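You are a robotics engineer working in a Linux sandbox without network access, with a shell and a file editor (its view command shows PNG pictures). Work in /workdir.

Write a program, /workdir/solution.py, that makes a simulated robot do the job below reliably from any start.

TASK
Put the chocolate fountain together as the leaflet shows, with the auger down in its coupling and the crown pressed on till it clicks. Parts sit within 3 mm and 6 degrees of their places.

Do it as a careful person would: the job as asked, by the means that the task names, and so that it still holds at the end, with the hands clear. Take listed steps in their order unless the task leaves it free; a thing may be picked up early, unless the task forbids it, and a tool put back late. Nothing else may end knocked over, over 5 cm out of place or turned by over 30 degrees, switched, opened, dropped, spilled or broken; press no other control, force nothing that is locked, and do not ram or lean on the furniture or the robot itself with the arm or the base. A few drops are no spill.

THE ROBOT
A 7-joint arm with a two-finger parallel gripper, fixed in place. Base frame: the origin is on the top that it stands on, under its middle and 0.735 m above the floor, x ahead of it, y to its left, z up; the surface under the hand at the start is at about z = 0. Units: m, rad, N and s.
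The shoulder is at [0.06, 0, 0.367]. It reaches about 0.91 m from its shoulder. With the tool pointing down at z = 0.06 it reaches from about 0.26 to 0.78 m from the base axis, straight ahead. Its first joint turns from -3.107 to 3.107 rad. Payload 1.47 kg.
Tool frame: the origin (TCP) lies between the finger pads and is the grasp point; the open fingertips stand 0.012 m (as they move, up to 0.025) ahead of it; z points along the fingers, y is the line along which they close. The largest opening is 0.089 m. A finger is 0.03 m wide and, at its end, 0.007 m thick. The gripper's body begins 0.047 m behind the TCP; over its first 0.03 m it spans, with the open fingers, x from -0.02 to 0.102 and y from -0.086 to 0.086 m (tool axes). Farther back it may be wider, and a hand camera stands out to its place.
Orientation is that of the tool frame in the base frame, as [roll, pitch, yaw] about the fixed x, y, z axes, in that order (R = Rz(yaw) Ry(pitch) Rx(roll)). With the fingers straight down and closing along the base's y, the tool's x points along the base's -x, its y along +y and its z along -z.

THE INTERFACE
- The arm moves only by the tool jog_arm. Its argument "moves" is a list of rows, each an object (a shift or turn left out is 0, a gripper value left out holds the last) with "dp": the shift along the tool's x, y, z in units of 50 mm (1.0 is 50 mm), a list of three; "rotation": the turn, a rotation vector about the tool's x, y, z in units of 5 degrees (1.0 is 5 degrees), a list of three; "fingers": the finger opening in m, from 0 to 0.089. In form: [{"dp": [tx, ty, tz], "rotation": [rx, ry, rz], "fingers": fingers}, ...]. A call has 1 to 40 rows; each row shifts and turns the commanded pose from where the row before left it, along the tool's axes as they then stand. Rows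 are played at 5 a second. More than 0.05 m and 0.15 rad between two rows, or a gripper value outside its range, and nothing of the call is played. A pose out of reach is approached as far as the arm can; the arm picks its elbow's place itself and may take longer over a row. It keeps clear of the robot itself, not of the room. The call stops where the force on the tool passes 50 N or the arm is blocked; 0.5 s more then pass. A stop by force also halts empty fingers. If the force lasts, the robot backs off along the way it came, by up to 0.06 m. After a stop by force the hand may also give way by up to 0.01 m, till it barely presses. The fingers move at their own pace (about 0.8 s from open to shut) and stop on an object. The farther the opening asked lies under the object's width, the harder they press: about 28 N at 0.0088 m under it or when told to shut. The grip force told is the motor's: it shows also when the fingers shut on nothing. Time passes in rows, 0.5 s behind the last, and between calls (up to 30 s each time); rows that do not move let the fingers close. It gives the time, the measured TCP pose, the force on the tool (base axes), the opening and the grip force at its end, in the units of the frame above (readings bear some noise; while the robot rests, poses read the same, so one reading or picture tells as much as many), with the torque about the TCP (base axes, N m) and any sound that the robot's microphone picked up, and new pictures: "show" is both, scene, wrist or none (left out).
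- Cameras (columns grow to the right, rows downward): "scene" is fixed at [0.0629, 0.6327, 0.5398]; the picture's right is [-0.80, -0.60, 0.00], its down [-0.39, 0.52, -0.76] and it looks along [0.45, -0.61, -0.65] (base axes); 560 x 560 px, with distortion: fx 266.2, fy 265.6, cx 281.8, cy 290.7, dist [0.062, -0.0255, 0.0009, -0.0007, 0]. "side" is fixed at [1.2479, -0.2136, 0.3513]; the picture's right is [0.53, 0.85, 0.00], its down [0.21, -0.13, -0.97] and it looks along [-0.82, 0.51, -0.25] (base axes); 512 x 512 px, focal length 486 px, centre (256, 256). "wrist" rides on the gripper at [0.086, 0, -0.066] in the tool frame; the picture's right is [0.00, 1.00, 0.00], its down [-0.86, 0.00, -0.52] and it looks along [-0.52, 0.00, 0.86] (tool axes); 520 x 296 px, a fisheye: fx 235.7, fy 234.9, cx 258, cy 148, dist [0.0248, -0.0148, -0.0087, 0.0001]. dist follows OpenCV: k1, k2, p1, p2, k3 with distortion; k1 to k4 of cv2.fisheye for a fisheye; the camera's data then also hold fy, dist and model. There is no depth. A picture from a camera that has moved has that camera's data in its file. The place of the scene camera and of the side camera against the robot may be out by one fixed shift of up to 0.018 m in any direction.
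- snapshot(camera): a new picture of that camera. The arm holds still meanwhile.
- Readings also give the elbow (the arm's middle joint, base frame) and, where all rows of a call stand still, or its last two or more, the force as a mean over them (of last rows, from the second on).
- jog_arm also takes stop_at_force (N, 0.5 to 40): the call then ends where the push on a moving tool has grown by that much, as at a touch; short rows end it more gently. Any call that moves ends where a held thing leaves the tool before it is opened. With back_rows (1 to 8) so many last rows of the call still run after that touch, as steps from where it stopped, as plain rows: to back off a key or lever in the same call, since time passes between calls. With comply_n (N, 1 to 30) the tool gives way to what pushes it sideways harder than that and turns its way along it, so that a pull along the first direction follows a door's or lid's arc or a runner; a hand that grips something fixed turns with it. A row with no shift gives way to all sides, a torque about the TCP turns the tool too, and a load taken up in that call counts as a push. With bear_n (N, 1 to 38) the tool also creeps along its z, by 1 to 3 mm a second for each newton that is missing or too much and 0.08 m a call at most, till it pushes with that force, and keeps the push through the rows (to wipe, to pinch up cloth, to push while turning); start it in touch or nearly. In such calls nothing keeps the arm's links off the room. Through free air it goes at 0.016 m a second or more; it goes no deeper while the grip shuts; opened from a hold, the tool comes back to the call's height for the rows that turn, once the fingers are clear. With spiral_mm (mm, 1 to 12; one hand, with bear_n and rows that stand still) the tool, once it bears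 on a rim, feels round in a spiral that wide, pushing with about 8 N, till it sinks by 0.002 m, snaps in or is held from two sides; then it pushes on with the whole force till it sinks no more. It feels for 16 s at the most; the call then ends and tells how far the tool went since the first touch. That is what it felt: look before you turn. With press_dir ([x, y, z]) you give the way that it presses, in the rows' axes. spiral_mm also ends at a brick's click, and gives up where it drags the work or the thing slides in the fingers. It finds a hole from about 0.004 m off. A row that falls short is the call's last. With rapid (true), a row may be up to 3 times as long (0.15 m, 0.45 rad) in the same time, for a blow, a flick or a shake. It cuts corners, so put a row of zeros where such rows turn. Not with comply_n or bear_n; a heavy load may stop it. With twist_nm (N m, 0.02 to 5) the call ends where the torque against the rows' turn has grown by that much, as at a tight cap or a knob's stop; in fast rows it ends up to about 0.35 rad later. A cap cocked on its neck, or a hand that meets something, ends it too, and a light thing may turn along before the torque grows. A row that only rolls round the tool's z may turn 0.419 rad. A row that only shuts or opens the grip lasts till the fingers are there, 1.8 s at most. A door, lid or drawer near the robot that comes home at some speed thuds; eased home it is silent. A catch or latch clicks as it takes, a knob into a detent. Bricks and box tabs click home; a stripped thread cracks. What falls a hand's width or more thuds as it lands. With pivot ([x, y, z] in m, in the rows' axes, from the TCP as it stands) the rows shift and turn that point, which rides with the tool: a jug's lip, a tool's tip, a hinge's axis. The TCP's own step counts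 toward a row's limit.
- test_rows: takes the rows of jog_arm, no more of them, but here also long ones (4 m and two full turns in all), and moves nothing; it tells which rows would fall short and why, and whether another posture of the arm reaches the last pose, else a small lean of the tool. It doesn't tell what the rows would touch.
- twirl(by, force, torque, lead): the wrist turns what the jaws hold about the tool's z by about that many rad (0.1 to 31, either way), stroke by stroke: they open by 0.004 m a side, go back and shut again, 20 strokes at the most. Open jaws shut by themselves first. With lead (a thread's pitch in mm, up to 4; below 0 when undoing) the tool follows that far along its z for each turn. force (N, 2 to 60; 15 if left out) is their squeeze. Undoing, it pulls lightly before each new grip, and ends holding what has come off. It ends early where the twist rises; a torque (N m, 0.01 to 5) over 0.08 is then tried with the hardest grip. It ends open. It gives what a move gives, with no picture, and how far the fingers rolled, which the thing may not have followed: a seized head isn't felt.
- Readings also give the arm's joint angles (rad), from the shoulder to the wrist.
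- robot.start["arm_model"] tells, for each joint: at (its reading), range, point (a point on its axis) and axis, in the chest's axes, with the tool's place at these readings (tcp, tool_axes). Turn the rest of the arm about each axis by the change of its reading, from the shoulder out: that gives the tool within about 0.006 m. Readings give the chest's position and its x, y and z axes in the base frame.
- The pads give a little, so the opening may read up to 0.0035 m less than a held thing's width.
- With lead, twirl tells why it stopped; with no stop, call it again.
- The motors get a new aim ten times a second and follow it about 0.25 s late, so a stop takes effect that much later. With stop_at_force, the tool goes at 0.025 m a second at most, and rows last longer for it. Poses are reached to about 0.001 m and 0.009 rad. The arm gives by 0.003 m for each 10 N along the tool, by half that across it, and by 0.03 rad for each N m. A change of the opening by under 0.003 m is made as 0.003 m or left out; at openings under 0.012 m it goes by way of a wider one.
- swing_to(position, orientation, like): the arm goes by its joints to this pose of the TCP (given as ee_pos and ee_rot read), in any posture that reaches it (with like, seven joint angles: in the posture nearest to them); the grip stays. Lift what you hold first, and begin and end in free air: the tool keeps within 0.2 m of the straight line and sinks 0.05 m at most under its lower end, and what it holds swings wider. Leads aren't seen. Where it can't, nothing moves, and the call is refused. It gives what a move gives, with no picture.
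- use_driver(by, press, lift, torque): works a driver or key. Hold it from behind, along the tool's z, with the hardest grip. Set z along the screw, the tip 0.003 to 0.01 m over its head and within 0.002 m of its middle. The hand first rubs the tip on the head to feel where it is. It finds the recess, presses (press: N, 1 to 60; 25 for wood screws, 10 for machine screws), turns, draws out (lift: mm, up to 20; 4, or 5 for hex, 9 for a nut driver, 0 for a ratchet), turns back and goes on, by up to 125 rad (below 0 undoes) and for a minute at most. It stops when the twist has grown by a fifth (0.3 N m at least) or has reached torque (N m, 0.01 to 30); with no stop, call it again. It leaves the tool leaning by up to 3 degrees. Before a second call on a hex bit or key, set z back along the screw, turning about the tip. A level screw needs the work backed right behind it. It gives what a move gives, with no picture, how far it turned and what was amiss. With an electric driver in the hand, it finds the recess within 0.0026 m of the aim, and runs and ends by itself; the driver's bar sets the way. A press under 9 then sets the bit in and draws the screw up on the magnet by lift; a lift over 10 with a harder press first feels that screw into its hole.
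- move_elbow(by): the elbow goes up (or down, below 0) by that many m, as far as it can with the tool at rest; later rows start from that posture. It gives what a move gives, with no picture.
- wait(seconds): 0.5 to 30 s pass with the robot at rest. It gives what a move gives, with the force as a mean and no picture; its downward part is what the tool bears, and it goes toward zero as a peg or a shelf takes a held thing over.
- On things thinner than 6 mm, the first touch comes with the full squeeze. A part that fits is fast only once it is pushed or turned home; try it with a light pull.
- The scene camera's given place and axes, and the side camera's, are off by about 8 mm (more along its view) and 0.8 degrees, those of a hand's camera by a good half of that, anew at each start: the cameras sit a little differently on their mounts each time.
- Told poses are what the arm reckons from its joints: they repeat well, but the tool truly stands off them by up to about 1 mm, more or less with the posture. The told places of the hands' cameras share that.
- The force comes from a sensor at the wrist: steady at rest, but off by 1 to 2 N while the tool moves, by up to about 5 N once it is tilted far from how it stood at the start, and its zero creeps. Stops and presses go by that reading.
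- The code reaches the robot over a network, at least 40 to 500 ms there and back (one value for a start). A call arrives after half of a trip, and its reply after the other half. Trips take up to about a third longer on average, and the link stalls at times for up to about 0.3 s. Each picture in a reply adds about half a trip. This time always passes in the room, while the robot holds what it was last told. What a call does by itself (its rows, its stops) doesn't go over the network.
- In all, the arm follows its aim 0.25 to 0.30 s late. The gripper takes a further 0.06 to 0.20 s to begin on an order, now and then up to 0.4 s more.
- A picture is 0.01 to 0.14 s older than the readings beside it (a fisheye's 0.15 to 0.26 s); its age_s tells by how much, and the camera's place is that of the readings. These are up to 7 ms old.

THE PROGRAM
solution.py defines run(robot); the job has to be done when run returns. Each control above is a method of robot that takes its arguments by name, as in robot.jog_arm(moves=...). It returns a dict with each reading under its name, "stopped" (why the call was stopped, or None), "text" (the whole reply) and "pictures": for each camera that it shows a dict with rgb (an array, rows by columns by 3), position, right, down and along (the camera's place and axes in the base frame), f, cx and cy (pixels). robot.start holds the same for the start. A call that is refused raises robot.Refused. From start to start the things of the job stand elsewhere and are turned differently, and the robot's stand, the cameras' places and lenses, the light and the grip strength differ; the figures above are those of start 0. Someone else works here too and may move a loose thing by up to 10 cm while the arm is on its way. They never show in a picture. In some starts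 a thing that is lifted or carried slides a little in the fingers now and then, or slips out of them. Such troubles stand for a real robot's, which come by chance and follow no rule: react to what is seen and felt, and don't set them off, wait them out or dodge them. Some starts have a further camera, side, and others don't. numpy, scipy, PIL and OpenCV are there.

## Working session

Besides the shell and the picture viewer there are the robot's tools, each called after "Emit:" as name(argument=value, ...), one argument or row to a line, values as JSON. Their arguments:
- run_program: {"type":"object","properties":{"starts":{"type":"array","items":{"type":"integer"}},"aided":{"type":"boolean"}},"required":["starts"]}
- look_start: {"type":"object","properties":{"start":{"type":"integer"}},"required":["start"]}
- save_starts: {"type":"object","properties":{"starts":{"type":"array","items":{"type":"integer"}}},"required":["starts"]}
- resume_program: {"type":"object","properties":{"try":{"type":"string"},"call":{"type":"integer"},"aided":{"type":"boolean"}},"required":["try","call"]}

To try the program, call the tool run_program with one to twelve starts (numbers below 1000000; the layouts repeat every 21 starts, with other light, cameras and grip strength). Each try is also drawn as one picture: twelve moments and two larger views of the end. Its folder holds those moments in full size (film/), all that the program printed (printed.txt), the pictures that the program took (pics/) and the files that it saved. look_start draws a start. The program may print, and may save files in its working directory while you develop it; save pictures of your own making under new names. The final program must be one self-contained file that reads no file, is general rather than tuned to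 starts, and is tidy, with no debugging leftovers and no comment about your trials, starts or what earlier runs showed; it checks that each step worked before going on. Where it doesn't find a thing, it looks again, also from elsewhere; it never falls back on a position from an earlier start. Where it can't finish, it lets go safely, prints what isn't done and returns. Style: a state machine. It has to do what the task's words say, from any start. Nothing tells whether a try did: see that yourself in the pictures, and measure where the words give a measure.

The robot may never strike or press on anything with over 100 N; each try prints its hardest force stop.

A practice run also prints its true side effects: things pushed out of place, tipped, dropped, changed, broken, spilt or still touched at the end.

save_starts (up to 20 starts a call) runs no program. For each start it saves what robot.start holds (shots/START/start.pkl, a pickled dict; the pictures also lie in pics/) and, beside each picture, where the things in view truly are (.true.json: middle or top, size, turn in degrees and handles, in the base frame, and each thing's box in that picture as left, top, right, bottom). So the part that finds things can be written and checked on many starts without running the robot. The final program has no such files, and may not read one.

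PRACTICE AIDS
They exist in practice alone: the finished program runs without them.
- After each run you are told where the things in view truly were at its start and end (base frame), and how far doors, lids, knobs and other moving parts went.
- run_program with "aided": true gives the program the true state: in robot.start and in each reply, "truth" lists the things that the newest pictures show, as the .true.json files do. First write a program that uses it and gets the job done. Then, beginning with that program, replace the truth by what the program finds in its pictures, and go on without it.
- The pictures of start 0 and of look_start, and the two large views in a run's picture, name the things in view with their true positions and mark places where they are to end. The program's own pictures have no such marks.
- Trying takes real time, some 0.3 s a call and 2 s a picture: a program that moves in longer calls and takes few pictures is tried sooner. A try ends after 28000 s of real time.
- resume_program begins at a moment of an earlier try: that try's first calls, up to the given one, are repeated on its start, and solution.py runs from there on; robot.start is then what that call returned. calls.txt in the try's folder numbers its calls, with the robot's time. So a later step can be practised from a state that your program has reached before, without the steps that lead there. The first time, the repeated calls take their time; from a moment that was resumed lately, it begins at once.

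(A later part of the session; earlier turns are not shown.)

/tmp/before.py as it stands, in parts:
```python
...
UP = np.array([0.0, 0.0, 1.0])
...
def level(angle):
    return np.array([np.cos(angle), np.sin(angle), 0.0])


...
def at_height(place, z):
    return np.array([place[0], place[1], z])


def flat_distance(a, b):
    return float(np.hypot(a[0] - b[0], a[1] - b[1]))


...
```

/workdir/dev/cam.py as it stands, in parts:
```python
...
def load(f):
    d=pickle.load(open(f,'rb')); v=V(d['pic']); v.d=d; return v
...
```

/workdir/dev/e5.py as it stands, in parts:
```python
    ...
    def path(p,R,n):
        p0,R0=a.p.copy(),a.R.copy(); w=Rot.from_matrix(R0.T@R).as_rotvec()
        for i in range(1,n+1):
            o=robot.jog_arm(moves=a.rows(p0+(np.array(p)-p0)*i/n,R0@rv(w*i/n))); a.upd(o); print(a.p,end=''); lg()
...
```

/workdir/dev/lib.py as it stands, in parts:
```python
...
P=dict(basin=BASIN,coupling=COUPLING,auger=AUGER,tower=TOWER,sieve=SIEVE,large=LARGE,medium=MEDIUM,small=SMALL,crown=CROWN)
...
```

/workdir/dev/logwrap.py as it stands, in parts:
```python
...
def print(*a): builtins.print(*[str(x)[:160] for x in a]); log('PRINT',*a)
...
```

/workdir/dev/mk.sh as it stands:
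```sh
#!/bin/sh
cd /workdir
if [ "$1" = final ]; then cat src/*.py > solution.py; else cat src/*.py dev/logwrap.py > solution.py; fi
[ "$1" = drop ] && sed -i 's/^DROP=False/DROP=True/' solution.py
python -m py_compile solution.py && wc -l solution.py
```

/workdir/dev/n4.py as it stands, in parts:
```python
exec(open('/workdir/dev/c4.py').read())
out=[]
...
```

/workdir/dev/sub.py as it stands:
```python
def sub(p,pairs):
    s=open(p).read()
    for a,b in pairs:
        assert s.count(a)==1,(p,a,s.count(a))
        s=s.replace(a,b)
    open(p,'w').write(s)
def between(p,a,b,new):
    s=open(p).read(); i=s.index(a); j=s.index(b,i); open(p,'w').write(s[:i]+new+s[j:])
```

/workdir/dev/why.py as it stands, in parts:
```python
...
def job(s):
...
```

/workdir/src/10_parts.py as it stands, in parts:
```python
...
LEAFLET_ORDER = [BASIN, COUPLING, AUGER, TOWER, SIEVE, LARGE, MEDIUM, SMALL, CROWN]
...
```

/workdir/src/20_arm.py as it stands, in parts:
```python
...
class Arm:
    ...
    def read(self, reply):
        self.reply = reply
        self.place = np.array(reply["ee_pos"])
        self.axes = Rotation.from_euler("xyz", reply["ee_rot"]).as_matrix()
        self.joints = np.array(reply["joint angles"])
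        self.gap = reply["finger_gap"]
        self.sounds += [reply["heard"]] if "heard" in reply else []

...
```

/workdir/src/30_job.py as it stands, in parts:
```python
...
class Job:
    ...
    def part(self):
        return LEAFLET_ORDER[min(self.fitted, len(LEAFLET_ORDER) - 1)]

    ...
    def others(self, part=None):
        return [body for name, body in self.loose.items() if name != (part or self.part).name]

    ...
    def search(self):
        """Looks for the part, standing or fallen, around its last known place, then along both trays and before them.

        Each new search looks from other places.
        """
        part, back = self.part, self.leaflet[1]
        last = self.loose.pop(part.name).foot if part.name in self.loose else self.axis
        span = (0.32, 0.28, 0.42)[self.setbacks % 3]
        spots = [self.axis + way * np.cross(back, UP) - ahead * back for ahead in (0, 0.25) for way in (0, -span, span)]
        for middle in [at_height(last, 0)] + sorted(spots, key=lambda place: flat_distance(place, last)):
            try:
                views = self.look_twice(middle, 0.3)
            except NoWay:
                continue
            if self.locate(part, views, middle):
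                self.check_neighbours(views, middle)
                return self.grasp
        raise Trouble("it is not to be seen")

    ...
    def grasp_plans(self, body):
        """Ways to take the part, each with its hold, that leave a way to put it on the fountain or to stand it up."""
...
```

```bash
cd /workdir && python - <<'E'
import sys; sys.path.insert(0,'/workdir/dev')
from sub import sub
sub('src/30_job.py',[
('''if part.name in self.loose else self.axis
        span''','''if part.name in self.loose else self.homes[part.name][0]
        span''')])
E
grep -h "EVENT moved" runs/0[2-4]*/log.txt | python -c "
import sys,re,ast,numpy as np,collections
C=collections.defaultdict(list)
for l in sys.stdin:
    m=re.match(r'EVENT moved (.*?) \d+ [\d.]+ (\[.*?\]) (\[.*?\]) \S+ \S+ (\d+)',l)
    if not m: continue
    a,b=np.array(eval(m[2])),np.array(eval(m[3]))
    if abs(a[2]-b[2])<0.002 and int(m[4])==0 and np.linalg.norm(a-b)>0.02: C[m[1]].append(round(np.linalg.norm(a-b)*100))
for k,v in C.items(): print(k,len(v),sorted(v))
"
cat > dev/p5.py <<'E'
exec(open('dev/why.py').read().split("if __name__")[0])
rng=np.random.default_rng(int(sys.argv[1])); t0=time.time(); N=Counter(); F=Counter()
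def trays(s):
    T={}
    for f in glob.glob(f'shots/{s}/pics/*.true.json')+glob.glob(f'shots/{s+21}/pics/*.true.json')+glob.glob(f'shots/{s+105}/pics/*.true.json'):
        j=json.load(open(f)); j=j if isinstance(j,list) else j.get('things',j)
        for t in j:
            if 'tray' in t['name']: T[t['name']]=t
    return T
while time.time()-t0<500:
    s=int(rng.integers(21)); n=str(rng.choice(['coupling','coupling','sieve','large','medium','small','crown','tower'])); p=P[n]
    try: J=job(s)
    except Exception: continue
    if len(J.loose)<9: continue
    L=dict(J.loose)
    if n in('coupling','tower'):
        y=L['tower'].foot-L['auger'].foot; y=at_height(y,0)/np.linalg.norm(y[:2]); x=np.cross(y,UP); c=L['auger'].foot-0.1*x+0.005*y; half=(0.155,0.125)
    else:
        x=L['crown'].foot-L['small tier'].foot; x=at_height(x,0)/np.linalg.norm(x[:2]); y=np.cross(UP,x); c=(L['large tier'].foot+L['medium tier'].foot)/2-0.055*y; half=(0.15,0.125)
    for q in LEAFLET_ORDER:
        if q is p: break
        J.loose.pop(q.name,None); J.fitted+=1
    b=J.loose[p.name]
    for _ in range(200):
        f=b.foot+rng.uniform(.03,.1)*level(rng.uniform(0,6.3))
        if abs((f-c)@x)<half[0]-p.shape.radius and abs((f-c)@y)<half[1]-p.shape.radius and all(flat_distance(f,o.foot)>o.shape.radius+p.shape.radius+0.012 for o in J.others()): break
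    else: continue
    b.foot=f; o=J.grasp_plans(b); N[n]+=1
    if not o or o[0][0].cost>6: F[n]+=not o; print(s,n,f.round(3).tolist(),o and round(o[0][0].cost,1),'nearest %.3f'%min([flat_distance(f,o.foot)-o.shape.radius-p.shape.radius for o in J.others()],default=1),'axis %.3f'%flat_distance(f,J.axis),flush=True)
print(N,F)
E
(OMP_NUM_THREADS=1 python dev/p5.py 1 > /tmp/mc1.txt 2>&1 &) ; OMP_NUM_THREADS=1 python dev/p5.py 2 > /tmp/mc2.txt 2>&1; sleep 15; cat /tmp/mc1.txt /tmp/mc2.txt; python -c "
import json
j=json.load(open('shots/0/pics/000_scene.true.json'));j=j if isinstance(j,list) else j['things']
print([t for t in j if 'tray' in t['name']])"
```

```text
drive coupling 3 [6, 9, 9]
medium tier 6 [3, 7, 7, 8, 8, 10]
base 4 [6, 6, 6, 9]
lump sieve 1 [3]
large tier 4 [3, 3, 3, 3]
small tier 2 [3, 10]
10 coupling [0.14, 0.181, 0.004] [] nearest 0.122 axis 0.281
Counter({'coupling': 123, 'tower': 57, 'sieve': 55, 'crown': 54, 'small': 52, 'medium': 50, 'large': 43}) Counter({'coupling': 1})
18 coupling [0.73, -0.272, 0.004] [] nearest 0.024 axis 0.248
8 coupling [0.301, 0.272, 0.004] 6.9 nearest 0.013 axis 0.159
16 coupling [0.401, -0.02, 0.004] 6.8 nearest 0.012 axis 0.163
15 coupling [0.698, -0.269, 0.004] [] nearest 0.024 axis 0.216
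Counter({'coupling': 114, 'small': 57, 'tower': 57, 'sieve': 55, 'medium': 53, 'crown': 33, 'large': 32}) Counter({'coupling': 2})
[{'name': 'basin tray', 'centre': [0.19, 0.287, 0.008], 'size': [0.3, 0.25, 0.016], 'yaw': 0.0, 'tilt': 0, 'foot_top_z': [0.0, 0.017], 'box': [249, 315, 425, 478]}]
```

```bash
cd /workdir && dev/mk.sh final && awk 'length>120' solution.py; grep -c "logging\|pickle\|truth" solution.py; mkdir -p bak/src_041 && cp src/*.py bak/src_041/; md5sum solution.py
```

```text
1817 solution.py
0
9a8926f84cb884456a0faa4013db65ce  solution.py
```

Emit:
run_program(
  starts=[210,211,212,213,214,215,216,217,218,219,220,221],
)

```text
start 210: the program ran to its end; ended at 486 s after 354 calls; force stops 0; side effects: none; picture: runs/041_start210/film.png
truly, at the start (base frame, m): chocolate fountain base middle [0.46, 0.26, 0.05], turned 0.0 degrees; fountain basin middle [0.138, 0.307, 0.023], turned 0.0 degrees; drive coupling middle [0.296, 0.179, 0.017], turned -6.0 degrees; auger middle [0.29, 0.282, 0.071], turned 0.0 degrees; fountain tower middle [0.29, 0.362, 0.084], turned 0.0 degrees; lump sieve middle [0.736, 0.219, 0.017], turned 0.0 degrees; large tier middle [0.655, 0.337, 0.019], turned 0.0 degrees; medium tier middle [0.805, 0.347, 0.019], turned 0.0 degrees; small tier middle [0.63, 0.212, 0.019], turned 0.0 degrees; fountain crown middle [0.838, 0.217, 0.019], turned 0.0 degrees; basin tray middle [0.19, 0.287, 0.008], turned 0.0 degrees; chocolate fountain leaflet middle [0.46, 0.542, 0.133], turned -4.0 degrees
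truly, at the end (base frame, m): chocolate fountain base middle [0.46, 0.26, 0.05], turned 0.0 degrees; fountain basin middle [0.461, 0.26, 0.094], turned -64.0 degrees; drive coupling middle [0.46, 0.26, 0.1], turned 2.0 degrees; auger middle [0.46, 0.26, 0.168], turned 3.0 degrees; fountain tower middle [0.461, 0.26, 0.159], turned 5.0 degrees; lump sieve middle [0.461, 0.259, 0.092], turned 70.0 degrees; large tier middle [0.462, 0.26, 0.127], turned 9.0 degrees; medium tier middle [0.461, 0.26, 0.164], turned -4.0 degrees; small tier middle [0.461, 0.26, 0.2], turned 50.0 degrees; fountain crown middle [0.461, 0.26, 0.244], turned 135.0 degrees; chocolate fountain leaflet middle [0.46, 0.542, 0.133], turned -4.0 degrees; tier tray middle [0.73, 0.287, 0.006], turned 0.0 degrees; basin tray middle [0.19, 0.287, 0.008], turned 0.0 degrees
truly, parts that move: kitchen tap lever turns from 0 (shut) to 40 (open) degrees: -0 at the start, -0 to -0 on the way, -0 at the end
grasp, medium tier: it is not where it was
The fountain is together and its crown has clicked.

start 211: the program ran to its end; ended at 430 s after 324 calls; force stops 0; side effects: none; picture: runs/041_start211/film.png
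truly, at the start (base frame, m): chocolate fountain base middle [0.26, -0.41, 0.05], turned -90.0 degrees; fountain basin middle [0.301, -0.069, 0.023], turned -90.0 degrees; drive coupling middle [0.175, -0.16, 0.017], turned -90.0 degrees; auger middle [0.276, -0.221, 0.071], turned -90.0 degrees; fountain tower middle [0.356, -0.221, 0.084], turned -90.0 degrees; lump sieve middle [0.217, -0.686, 0.017], turned -90.0 degrees; large tier middle [0.334, -0.604, 0.019], turned -90.0 degrees; medium tier middle [0.345, -0.754, 0.019], turned -90.0 degrees; small tier middle [0.209, -0.58, 0.019], turned -90.0 degrees; fountain crown middle [0.216, -0.788, 0.019], turned -90.0 degrees; chocolate fountain leaflet middle [0.536, -0.452, 0.133], turned -89.0 degrees; basin tray middle [0.281, -0.121, 0.008], turned -90.0 degrees; tier tray middle [0.285, -0.679, 0.006], turned -90.0 degrees
truly, at the end (base frame, m): chocolate fountain base middle [0.26, -0.41, 0.05], turned -90.0 degrees; fountain basin middle [0.26, -0.41, 0.094], turned -110.0 degrees; drive coupling middle [0.26, -0.41, 0.1], turned -180.0 degrees; auger middle [0.261, -0.41, 0.168], turned -90.0 degrees; fountain tower middle [0.259, -0.41, 0.159], turned -146.0 degrees; lump sieve middle [0.259, -0.41, 0.092], turned -34.0 degrees; large tier middle [0.259, -0.41, 0.127], turned -85.0 degrees; medium tier middle [0.259, -0.41, 0.164], turned -64.0 degrees; small tier middle [0.259, -0.41, 0.2], turned -40.0 degrees; fountain crown middle [0.259, -0.41, 0.244], turned -60.0 degrees; chocolate fountain leaflet middle [0.536, -0.452, 0.133], turned -89.0 degrees; tier tray middle [0.285, -0.679, 0.006], turned -90.0 degrees; basin tray middle [0.281, -0.121, 0.008], turned -90.0 degrees
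truly, parts that move: kitchen tap lever turns from 0 (shut) to 40 (open) degrees: -0 at the start, -0 to -0 on the way, -0 at the end; kitchen tap spout turns from 0 (shut) to 60 (open) degrees: 0 at the start, 0 to 0 on the way, 0 at the end
The fountain is together and its crown has clicked.

start 212: the program ran to its end; ended at 579 s after 324 calls; force stops 0; side effects: none; picture: runs/041_start212/film.png
truly, at the start (base frame, m): chocolate fountain base middle [0.41, 0.26, 0.05], turned 0.0 degrees; fountain basin middle [0.088, 0.307, 0.023], turned 0.0 degrees; drive coupling middle [0.239, 0.192, 0.017], turned -72.0 degrees; auger middle [0.24, 0.282, 0.071], turned 0.0 degrees; fountain tower middle [0.24, 0.362, 0.084], turned 0.0 degrees; lump sieve middle [0.677, 0.214, 0.017], turned 0.0 degrees; large tier middle [0.596, 0.332, 0.019], turned 0.0 degrees; medium tier middle [0.746, 0.342, 0.019], turned 0.0 degrees; small tier middle [0.571, 0.207, 0.019], turned 0.0 degrees; fountain crown middle [0.779, 0.212, 0.019], turned 0.0 degrees
truly, at the end (base frame, m): chocolate fountain base middle [0.41, 0.26, 0.05], turned 0.0 degrees; fountain basin middle [0.41, 0.26, 0.094], turned -100.0 degrees; drive coupling middle [0.41, 0.26, 0.1], turned -88.0 degrees; auger middle [0.41, 0.26, 0.168], turned 5.0 degrees; fountain tower middle [0.41, 0.26, 0.159], turned -25.0 degrees; lump sieve middle [0.41, 0.259, 0.092], turned 55.0 degrees; large tier middle [0.41, 0.26, 0.128], turned 15.0 degrees; medium tier middle [0.41, 0.26, 0.163], turned 5.0 degrees; small tier middle [0.41, 0.26, 0.2], turned 58.0 degrees; fountain crown middle [0.41, 0.26, 0.244], turned 19.0 degrees; chocolate fountain leaflet middle [0.438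, 0.539, 0.133], turned -3.0 degrees; tier tray middle [0.671, 0.282, 0.006], turned 0.0 degrees; basin tray middle [0.14, 0.287, 0.008], turned 0.0 degrees
The fountain is together and its crown has clicked.

start 213: the program ran to its end; ended at 576 s after 354 calls; force stops 0; side effects: none; picture: runs/041_start213/film.png
truly, at the start (base frame, m): chocolate fountain base middle [0.438, -0.071, 0.05], turned -45.0 degrees; fountain basin middle [0.244, 0.19, 0.023], turned -45.0 degrees; drive coupling middle [0.245, 0.013, 0.017], turned 14.0 degrees; auger middle [0.334, 0.065, 0.071], turned -45.0 degrees; fountain tower middle [0.39, 0.122, 0.084], turned -45.0 degrees; lump sieve middle [0.605, -0.295, 0.017], turned -45.0 degrees; large tier middle [0.631, -0.154, 0.019], turned -45.0 degrees; medium tier middle [0.744, -0.253, 0.019], turned -45.0 degrees; small tier middle [0.525, -0.225, 0.019], turned -45.0 degrees; fountain crown middle [0.675, -0.368, 0.019], turned -45.0 degrees; chocolate fountain leaflet middle [0.647, 0.105, 0.133], turned -46.0 degrees; tier tray middle [0.648, -0.243, 0.006], turned -45.0 degrees; basin tray middle [0.267, 0.139, 0.008], turned -45.0 degrees
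truly, at the end (base frame, m): chocolate fountain base middle [0.438, -0.071, 0.05], turned -45.0 degrees; fountain basin middle [0.438, -0.071, 0.094], turned -135.0 degrees; drive coupling middle [0.438, -0.071, 0.1], turned -45.0 degrees; auger middle [0.438, -0.071, 0.168], turned -44.0 degrees; fountain tower middle [0.438, -0.072, 0.159], turned -75.0 degrees; lump sieve middle [0.437, -0.071, 0.092], turned 7.0 degrees; large tier middle [0.437, -0.072, 0.128], turned -49.0 degrees; medium tier middle [0.437, -0.072, 0.164], turned -30.0 degrees; small tier middle [0.438, -0.072, 0.2], turned -6.0 degrees; fountain crown middle [0.438, -0.072, 0.244], turned -19.0 degrees; chocolate fountain leaflet middle [0.647, 0.105, 0.133], turned -46.0 degrees; tier tray middle [0.648, -0.243, 0.006], turned -45.0 degrees; basin tray middle [0.267, 0.139, 0.008], turned -45.0 degrees
truly, parts that move: kitchen tap spout turns from 0 (shut) to 60 (open) degrees: 0 at the start, 0 to 0 on the way, 0 at the end; kitchen tap lever turns from 0 (shut) to 40 (open) degrees: -0 at the start, -0 to -0 on the way, -0 at the end
grasp, large tier: it has moved
The fountain is together and its crown has clicked.

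start 214: the program ran to its end; ended at 472 s after 342 calls; force stops 0; side effects: none; picture: runs/041_start214/film.png
truly, at the start (base frame, m): chocolate fountain base middle [0.46, 0.26, 0.05], turned 0.0 degrees; fountain basin middle [0.138, 0.307, 0.023], turned 0.0 degrees; drive coupling middle [0.285, 0.196, 0.017], turned -95.0 degrees; auger middle [0.29, 0.282, 0.071], turned 0.0 degrees; fountain tower middle [0.29, 0.362, 0.084], turned 0.0 degrees; lump sieve middle [0.736, 0.219, 0.017], turned 0.0 degrees; large tier middle [0.655, 0.337, 0.019], turned 0.0 degrees; medium tier middle [0.805, 0.347, 0.019], turned 0.0 degrees; small tier middle [0.63, 0.212, 0.019], turned 0.0 degrees; fountain crown middle [0.838, 0.217, 0.019], turned 0.0 degrees
truly, at the end (base frame, m): chocolate fountain base middle [0.479, 0.182, 0.05], turned 2.0 degrees; fountain basin middle [0.479, 0.182, 0.094], turned -94.0 degrees; drive coupling middle [0.479, 0.182, 0.1], turned -86.0 degrees; auger middle [0.479, 0.182, 0.168], turned -83.0 degrees; fountain tower middle [0.48, 0.182, 0.159], turned -31.0 degrees; lump sieve middle [0.479, 0.182, 0.092], turned 40.0 degrees; large tier middle [0.48, 0.182, 0.128], turned -11.0 degrees; medium tier middle [0.48, 0.183, 0.164], turned 56.0 degrees; small tier middle [0.48, 0.182, 0.2], turned 4.0 degrees; fountain crown middle [0.48, 0.182, 0.244], turned 30.0 degrees; tier tray middle [0.73, 0.287, 0.006], turned 0.0 degrees
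The fountain is together and its crown has clicked.

start 215: the program ran to its end; ended at 481 s after 334 calls; force stops 0; side effects: none; picture: runs/041_start215/film.png
truly, at the start (base frame, m): chocolate fountain base middle [0.495, 0.127, 0.05], turned -135.0 degrees; fountain basin middle [0.757, 0.342, 0.023], turned -131.0 degrees; drive coupling middle [0.6, 0.362, 0.017], turned 117.0 degrees; auger middle [0.638, 0.244, 0.071], turned -131.0 degrees; fountain tower middle [0.698, 0.192, 0.084], turned -131.0 degrees; lump sieve middle [0.269, -0.025, 0.017], turned -138.0 degrees; large tier middle [0.408, -0.059, 0.019], turned -138.0 degrees; medium tier middle [0.303, -0.167, 0.019], turned -138.0 degrees; small tier middle [0.344, 0.051, 0.019], turned -138.0 degrees; fountain crown middle [0.192, -0.091, 0.019], turned -138.0 degrees; chocolate fountain leaflet middle [0.692, -0.069, 0.133], turned -133.0 degrees; tier tray middle [0.319, -0.072, 0.006], turned -138.0 degrees
truly, at the end (base frame, m): chocolate fountain base middle [0.495, 0.127, 0.05], turned -135.0 degrees; fountain basin middle [0.495, 0.127, 0.094], turned 138.0 degrees; drive coupling middle [0.495, 0.127, 0.1], turned 134.0 degrees; auger middle [0.495, 0.128, 0.168], turned -137.0 degrees; fountain tower middle [0.495, 0.127, 0.159], turned -148.0 degrees; lump sieve middle [0.494, 0.128, 0.092], turned 57.0 degrees; large tier middle [0.494, 0.128, 0.128], turned -129.0 degrees; medium tier middle [0.495, 0.127, 0.163], turned -118.0 degrees; small tier middle [0.495, 0.127, 0.199], turned -88.0 degrees; fountain crown middle [0.495, 0.127, 0.244], turned -34.0 degrees; chocolate fountain leaflet middle [0.692, -0.069, 0.133], turned -133.0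 degrees; basin tray middle [0.708, 0.316, 0.008], turned -131.0 degrees; tier tray middle [0.319, -0.072, 0.006], turned -138.0 degrees
truly, parts that move: kitchen tap lever turns from 0 (shut) to 40 (open) degrees: -0 at the start, -0 to -0 on the way, -0 at the end
The fountain is together and its crown has clicked.

start 216: the program ran to its end; ended at 612 s after 339 calls; force stops 0; side effects: none; picture: runs/041_start216/film.png
truly, at the start (base frame, m): chocolate fountain base middle [0.49, -0.21, 0.05], turned -180.0 degrees; fountain basin middle [0.812, -0.257, 0.023], turned 180.0 degrees; drive coupling middle [0.693, -0.154, 0.017], turned 8.0 degrees; auger middle [0.66, -0.232, 0.071], turned 180.0 degrees; fountain tower middle [0.66, -0.312, 0.084], turned 180.0 degrees; lump sieve middle [0.214, -0.169, 0.017], turned 180.0 degrees; large tier middle [0.295, -0.287, 0.019], turned 180.0 degrees; medium tier middle [0.145, -0.297, 0.019], turned -180.0 degrees; small tier middle [0.32, -0.162, 0.019], turned -180.0 degrees; fountain crown middle [0.112, -0.167, 0.019], turned -180.0 degrees
truly, at the end (base frame, m): chocolate fountain base middle [0.49, -0.21, 0.05], turned -180.0 degrees; fountain basin middle [0.49, -0.21, 0.094], turned 71.0 degrees; drive coupling middle [0.49, -0.21, 0.1], turned 1.0 degrees; auger middle [0.49, -0.211, 0.168], turned -179.0 degrees; fountain tower middle [0.491, -0.211, 0.159], turned 167.0 degrees; lump sieve middle [0.491, -0.211, 0.092], turned -20.0 degrees; large tier middle [0.491, -0.211, 0.128], turned 174.0 degrees; medium tier middle [0.491, -0.211, 0.164], turned 179.0 degrees; small tier middle [0.491, -0.211, 0.199], turned -162.0 degrees; fountain crown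 middle [0.491, -0.211, 0.244], turned 135.0 degrees; chocolate fountain leaflet middle [0.455, -0.494, 0.133], turned -178.0 degrees; tier tray middle [0.22, -0.237, 0.006], turned 180.0 degrees
truly, parts that move: kitchen tap lever turns from 0 (shut) to 40 (open) degrees: -0 at the start, -0 to -0 on the way, -0 at the end; kitchen tap spout turns from 0 (shut) to 60 (open) degrees: 0 at the start, 0 to 0 on the way, 0 at the end
The fountain is together and its crown has clicked.

start 217: the program ran to its end; ended at 586 s after 340 calls; force stops 0; side effects: none; picture: runs/041_start217/film.png
truly, at the start (base frame, m): chocolate fountain base middle [0.51, 0.21, 0.05], turned 0.0 degrees; fountain basin middle [0.188, 0.257, 0.023], turned 0.0 degrees; drive coupling middle [0.289, 0.135, 0.017], turned 142.0 degrees; auger middle [0.34, 0.232, 0.071], turned 0.0 degrees; fountain tower middle [0.34, 0.312, 0.084], turned 0.0 degrees; lump sieve middle [0.779, 0.161, 0.017], turned 2.0 degrees; large tier middle [0.695, 0.277, 0.019], turned 2.0 degrees; medium tier middle [0.845, 0.291, 0.019], turned 2.0 degrees; small tier middle [0.674, 0.152, 0.019], turned 2.0 degrees; fountain crown middle [0.882, 0.162, 0.019], turned 2.0 degrees; chocolate fountain leaflet middle [0.496, 0.488, 0.133], turned 2.0 degrees; basin tray middle [0.24, 0.237, 0.008], turned 0.0 degrees; kitchen tap lever middle [0.478, 0.725, 0.247], turned to -0.0 degrees (shut 0.0, open 40.0)
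truly, at the end (base frame, m): chocolate fountain base middle [0.511, 0.208, 0.05], turned 0.0 degrees; fountain basin middle [0.51, 0.209, 0.094], turned -76.0 degrees; drive coupling middle [0.51, 0.208, 0.1], turned 92.0 degrees; auger middle [0.51, 0.209, 0.168], turned 2.0 degrees; fountain tower middle [0.511, 0.21, 0.159], turned -44.0 degrees; lump sieve middle [0.511, 0.209, 0.092], turned 81.0 degrees; large tier middle [0.511, 0.21, 0.128], turned 7.0 degrees; medium tier middle [0.511, 0.21, 0.163], turned -44.0 degrees; small tier middle [0.511, 0.21, 0.2], turned 37.0 degrees; fountain crown middle [0.511, 0.21, 0.244], turned 122.0 degrees; chocolate fountain leaflet middle [0.496, 0.488, 0.133], turned 2.0 degrees; tier tray middle [0.772, 0.229, 0.006], turned 2.0 degrees; basin tray middle [0.24, 0.237, 0.008], turned 0.0 degrees
truly, parts that move: kitchen tap lever turns from 0 (shut) to 40 (open) degrees: -0 at the start, -0 to -0 on the way, -0 at the end; kitchen tap spout turns from 0 (shut) to 60 (open) degrees: 0 at the start, 0 to 0 on the way, 0 at the end
The fountain is together and its crown has clicked.

start 218: the program ran to its end; ended at 561 s after 330 calls; force stops 0; side effects: none; picture: runs/041_start218/film.png
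truly, at the start (base frame, m): chocolate fountain base middle [0.46, 0.26, 0.05], turned 0.0 degrees; fountain basin middle [0.116, 0.3, 0.023], turned 2.0 degrees; drive coupling middle [0.237, 0.225, 0.017], turned -137.0 degrees; auger middle [0.269, 0.28, 0.071], turned 2.0 degrees; fountain tower middle [0.266, 0.359, 0.084], turned 2.0 degrees; lump sieve middle [0.736, 0.208, 0.017], turned -1.0 degrees; large tier middle [0.657, 0.327, 0.019], turned -1.0 degrees; medium tier middle [0.807, 0.335, 0.019], turned -1.0 degrees; small tier middle [0.63, 0.202, 0.019], turned -1.0 degrees; fountain crown middle [0.833, 0.234, 0.019], turned 169.0 degrees
truly, at the end (base frame, m): chocolate fountain base middle [0.46, 0.26, 0.05], turned 0.0 degrees; fountain basin middle [0.46, 0.26, 0.094], turned -88.0 degrees; drive coupling middle [0.46, 0.26, 0.1], turned 178.0 degrees; auger middle [0.46, 0.26, 0.168], turned -4.0 degrees; fountain tower middle [0.46, 0.26, 0.159], turned -68.0 degrees; lump sieve middle [0.46, 0.26, 0.092], turned 70.0 degrees; large tier middle [0.46, 0.26, 0.128], turned 10.0 degrees; medium tier middle [0.46, 0.26, 0.163], turned 24.0 degrees; small tier middle [0.46, 0.26, 0.199], turned 49.0 degrees; fountain crown middle [0.46, 0.26, 0.244], turned -55.0 degrees; chocolate fountain leaflet middle [0.445, 0.54, 0.133], turned 3.0 degrees; tier tray middle [0.731, 0.276, 0.006], turned -1.0 degrees
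truly, parts that move: kitchen tap lever turns from 0 (shut) to 40 (open) degrees: -0 at the start, -0 to -0 on the way, -0 at the end
The fountain is together and its crown has clicked.

start 219: the program ran to its end; ended at 589 s after 360 calls; force stops 0; side effects: none; picture: runs/041_start219/film.png
truly, at the start (base frame, m): chocolate fountain base middle [0.495, 0.198, 0.05], turned -135.0 degrees; fountain basin middle [0.756, 0.392, 0.023], turned -135.0 degrees; drive coupling middle [0.634, 0.361, 0.017], turned -79.0 degrees; auger middle [0.631, 0.303, 0.071], turned -135.0 degrees; fountain tower middle [0.687, 0.246, 0.084], turned -135.0 degrees; lump sieve middle [0.271, 0.032, 0.017], turned -135.0 degrees; large tier middle [0.412, 0.006, 0.019], turned -135.0 degrees; medium tier middle [0.313, -0.108, 0.019], turned -135.0 degrees; small tier middle [0.341, 0.112, 0.019], turned -135.0 degrees; fountain crown middle [0.197, -0.039, 0.019], turned -135.0 degrees; plug middle [0.549, -0.436, 0.191], turned 45.0 degrees; kitchen tap spout middle [0.829, -0.226, 0.448], turned to 0.0 degrees (shut 0.0, open 60.0); chocolate fountain leaflet middle [0.683, -0.015, 0.133], turned -131.0 degrees; tier tray middle [0.323, -0.012, 0.006], turned -135.0 degrees; kitchen tap lever middle [0.882, -0.143, 0.247], turned to -0.0 degrees (shut 0.0, open 40.0)
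truly, at the end (base frame, m): chocolate fountain base middle [0.452, 0.287, 0.05], turned -130.0 degrees; fountain basin middle [0.453, 0.287, 0.094], turned 127.0 degrees; drive coupling middle [0.452, 0.287, 0.1], turned -128.0 degrees; auger middle [0.453, 0.287, 0.168], turned -127.0 degrees; fountain tower middle [0.453, 0.287, 0.159], turned -130.0 degrees; lump sieve middle [0.454, 0.287, 0.092], turned 90.0 degrees; large tier middle [0.453, 0.287, 0.128], turned -165.0 degrees; medium tier middle [0.453, 0.287, 0.164], turned -164.0 degrees; small tier middle [0.453, 0.287, 0.199], turned -102.0 degrees; fountain crown middle [0.453, 0.287, 0.244], turned 167.0 degrees; chocolate fountain leaflet middle [0.683, -0.015, 0.133], turned -131.0 degrees; basin tray middle [0.705, 0.37, 0.008], turned -135.0 degrees; tier tray middle [0.323, -0.012, 0.006], turned -135.0 degrees
truly, parts that move: kitchen tap spout turns from 0 (shut) to 60 (open) degrees: 0 at the start, 0 to 0 on the way, 0 at the end; kitchen tap lever turns from 0 (shut) to 40 (open) degrees: -0 at the start, -0 to -0 on the way, -0 at the end
The fountain is together and its crown has clicked.

start 220: the program ran to its end; ended at 566 s after 319 calls; force stops 0; side effects: none; picture: runs/041_start220/film.png
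truly, at the start (base frame, m): chocolate fountain base middle [0.41, 0.26, 0.05], turned 0.0 degrees; fountain basin middle [0.088, 0.307, 0.023], turned 0.0 degrees; drive coupling middle [0.226, 0.175, 0.017], turned 100.0 degrees; auger middle [0.24, 0.282, 0.071], turned 0.0 degrees; fountain tower middle [0.24, 0.362, 0.084], turned 0.0 degrees; lump sieve middle [0.686, 0.219, 0.017], turned 0.0 degrees; large tier middle [0.605, 0.337, 0.019], turned 0.0 degrees; medium tier middle [0.755, 0.347, 0.019], turned 0.0 degrees; small tier middle [0.58, 0.212, 0.019], turned 0.0 degrees; fountain crown middle [0.788, 0.217, 0.019], turned 0.0 degrees; chocolate fountain leaflet middle [0.404, 0.542, 0.133], turned 4.0 degrees; basin tray middle [0.14, 0.287, 0.008], turned 0.0 degrees; kitchen tap lever middle [0.378, 0.775, 0.247], turned to -0.0 degrees (shut 0.0, open 40.0)
truly, at the end (base frame, m): chocolate fountain base middle [0.41, 0.26, 0.05], turned 0.0 degrees; fountain basin middle [0.41, 0.259, 0.094], turned -101.0 degrees; drive coupling middle [0.41, 0.26, 0.1], turned 95.0 degrees; auger middle [0.41, 0.26, 0.168], turned -82.0 degrees; fountain tower middle [0.411, 0.259, 0.159], turned 0.0 degrees; lump sieve middle [0.41, 0.259, 0.092], turned 55.0 degrees; large tier middle [0.411, 0.259, 0.127], turned 0.0 degrees; medium tier middle [0.411, 0.259, 0.163], turned 0.0 degrees; small tier middle [0.411, 0.259, 0.2], turned 62.0 degrees; fountain crown middle [0.411, 0.259, 0.244], turned 16.0 degrees; chocolate fountain leaflet middle [0.404, 0.542, 0.133], turned 4.0 degrees; tier tray middle [0.68, 0.287, 0.006], turned 0.0 degrees; basin tray middle [0.14, 0.287, 0.008], turned 0.0 degrees
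truly, parts that move: kitchen tap lever turns from 0 (shut) to 40 (open) degrees: -0 at the start, -0 to -0 on the way, -0 at the end
The fountain is together and its crown has clicked.

start 221: the program ran to its end; ended at 581 s after 345 calls; force stops 0; side effects: none; picture: runs/041_start221/film.png
truly, at the start (base frame, m): chocolate fountain base middle [0.509, -0.141, 0.05], turned -45.0 degrees; fountain basin middle [0.315, 0.12, 0.023], turned -45.0 degrees; drive coupling middle [0.275, -0.005, 0.017], turned 16.0 degrees; auger middle [0.404, -0.006, 0.071], turned -45.0 degrees; fountain tower middle [0.461, 0.051, 0.084], turned -45.0 degrees; lump sieve middle [0.675, -0.366, 0.017], turned -45.0 degrees; large tier middle [0.701, -0.225, 0.019], turned -45.0 degrees; medium tier middle [0.815, -0.324, 0.019], turned -45.0 degrees; small tier middle [0.595, -0.296, 0.019], turned -45.0 degrees; fountain crown middle [0.746, -0.439, 0.019], turned -45.0 degrees
truly, at the end (base frame, m): chocolate fountain base middle [0.509, -0.141, 0.05], turned -45.0 degrees; fountain basin middle [0.509, -0.142, 0.094], turned -120.0 degrees; drive coupling middle [0.509, -0.141, 0.1], turned -43.0 degrees; auger middle [0.509, -0.141, 0.168], turned -43.0 degrees; fountain tower middle [0.509, -0.142, 0.159], turned -105.0 degrees; lump sieve middle [0.507, -0.143, 0.092], turned 14.0 degrees; large tier middle [0.509, -0.142, 0.127], turned -45.0 degrees; medium tier middle [0.509, -0.142, 0.163], turned -15.0 degrees; small tier middle [0.509, -0.142, 0.2], turned 0.0 degrees; fountain crown middle [0.509, -0.142, 0.244], turned 0.0 degrees; chocolate fountain leaflet middle [0.708, 0.044, 0.133], turned -45.0 degrees; basin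 tray middle [0.337, 0.069, 0.008], turned -45.0 degrees; tier tray middle [0.719, -0.313, 0.006], turned -45.0 degrees
truly, parts that move: kitchen tap lever turns from 0 (shut) to 40 (open) degrees: -0 at the start, -0 to -0 on the way, -0 at the end; kitchen tap spout turns from 0 (shut) to 60 (open) degrees: 0 at the start, 0 to 0 on the way, 0 at the end
grasp, crown: it has moved
The fountain is together and its crown has clicked.
```

View /workdir/runs/041_start219/film.png

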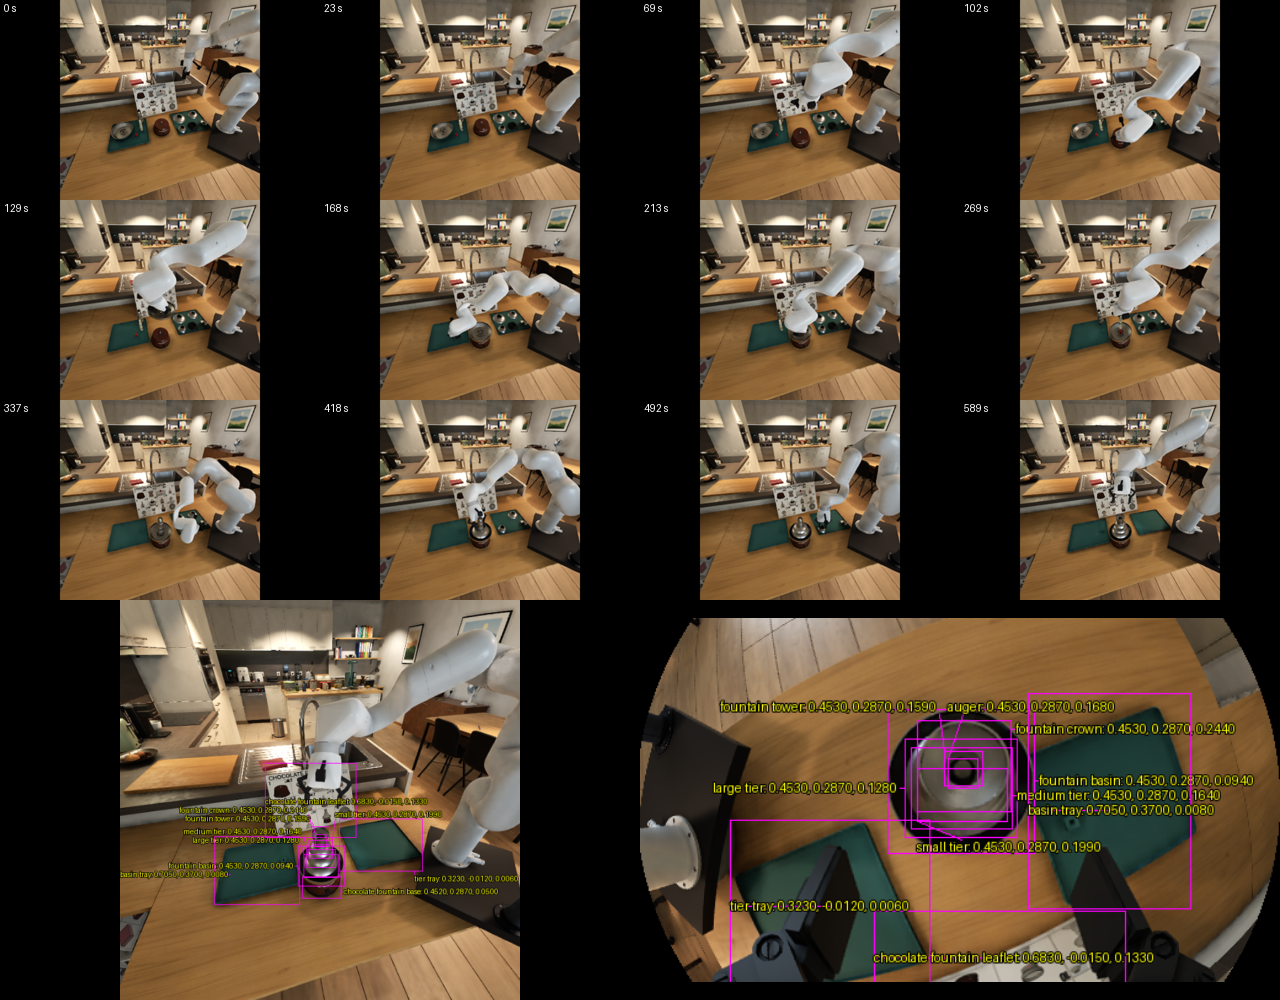

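```bash
cd /workdir && python - <<'E'
import cv2,glob,json,numpy as np
rows=[]
for s in (214,219):
    fs=sorted(glob.glob(f'runs/041_start{s}/pics/*_wrist.png'))[3:9]; ims=[]
    for f in fs:
        im=cv2.imread(f); j=json.load(open(f[:-3]+'json')); cv2.putText(im,f"{s} {f[-13:-10]} cam {np.round(j['position'],2).tolist()}",(60,18),0,0.55,(0,255,255),2); ims.append(im)
    rows+=[np.hstack(ims[:3]),np.hstack(ims[3:])]
cv2.imwrite('/tmp/a.png',np.vstack(rows))
E
md5sum solution.py runs/041_start221/solution.py; cat runs/041_start*/printed.txt | sort | uniq -c; grep -n "^import\|^from\|open(" solution.py
```

```text
9a8926f84cb884456a0faa4013db65ce  solution.py
9a8926f84cb884456a0faa4013db65ce  runs/041_start221/solution.py
     12 The fountain is together and its crown has clicked.
      1 grasp, crown: it has moved
      1 grasp, large tier: it has moved
      1 grasp, medium tier: it is not where it was
7:from collections import Counter
8:from dataclasses import dataclass, field, replace
9:from itertools import product
11:import cv2
12:import numpy as np
13:from scipy.optimize import least_squares
14:from scipy.spatial.transform import Rotation
```

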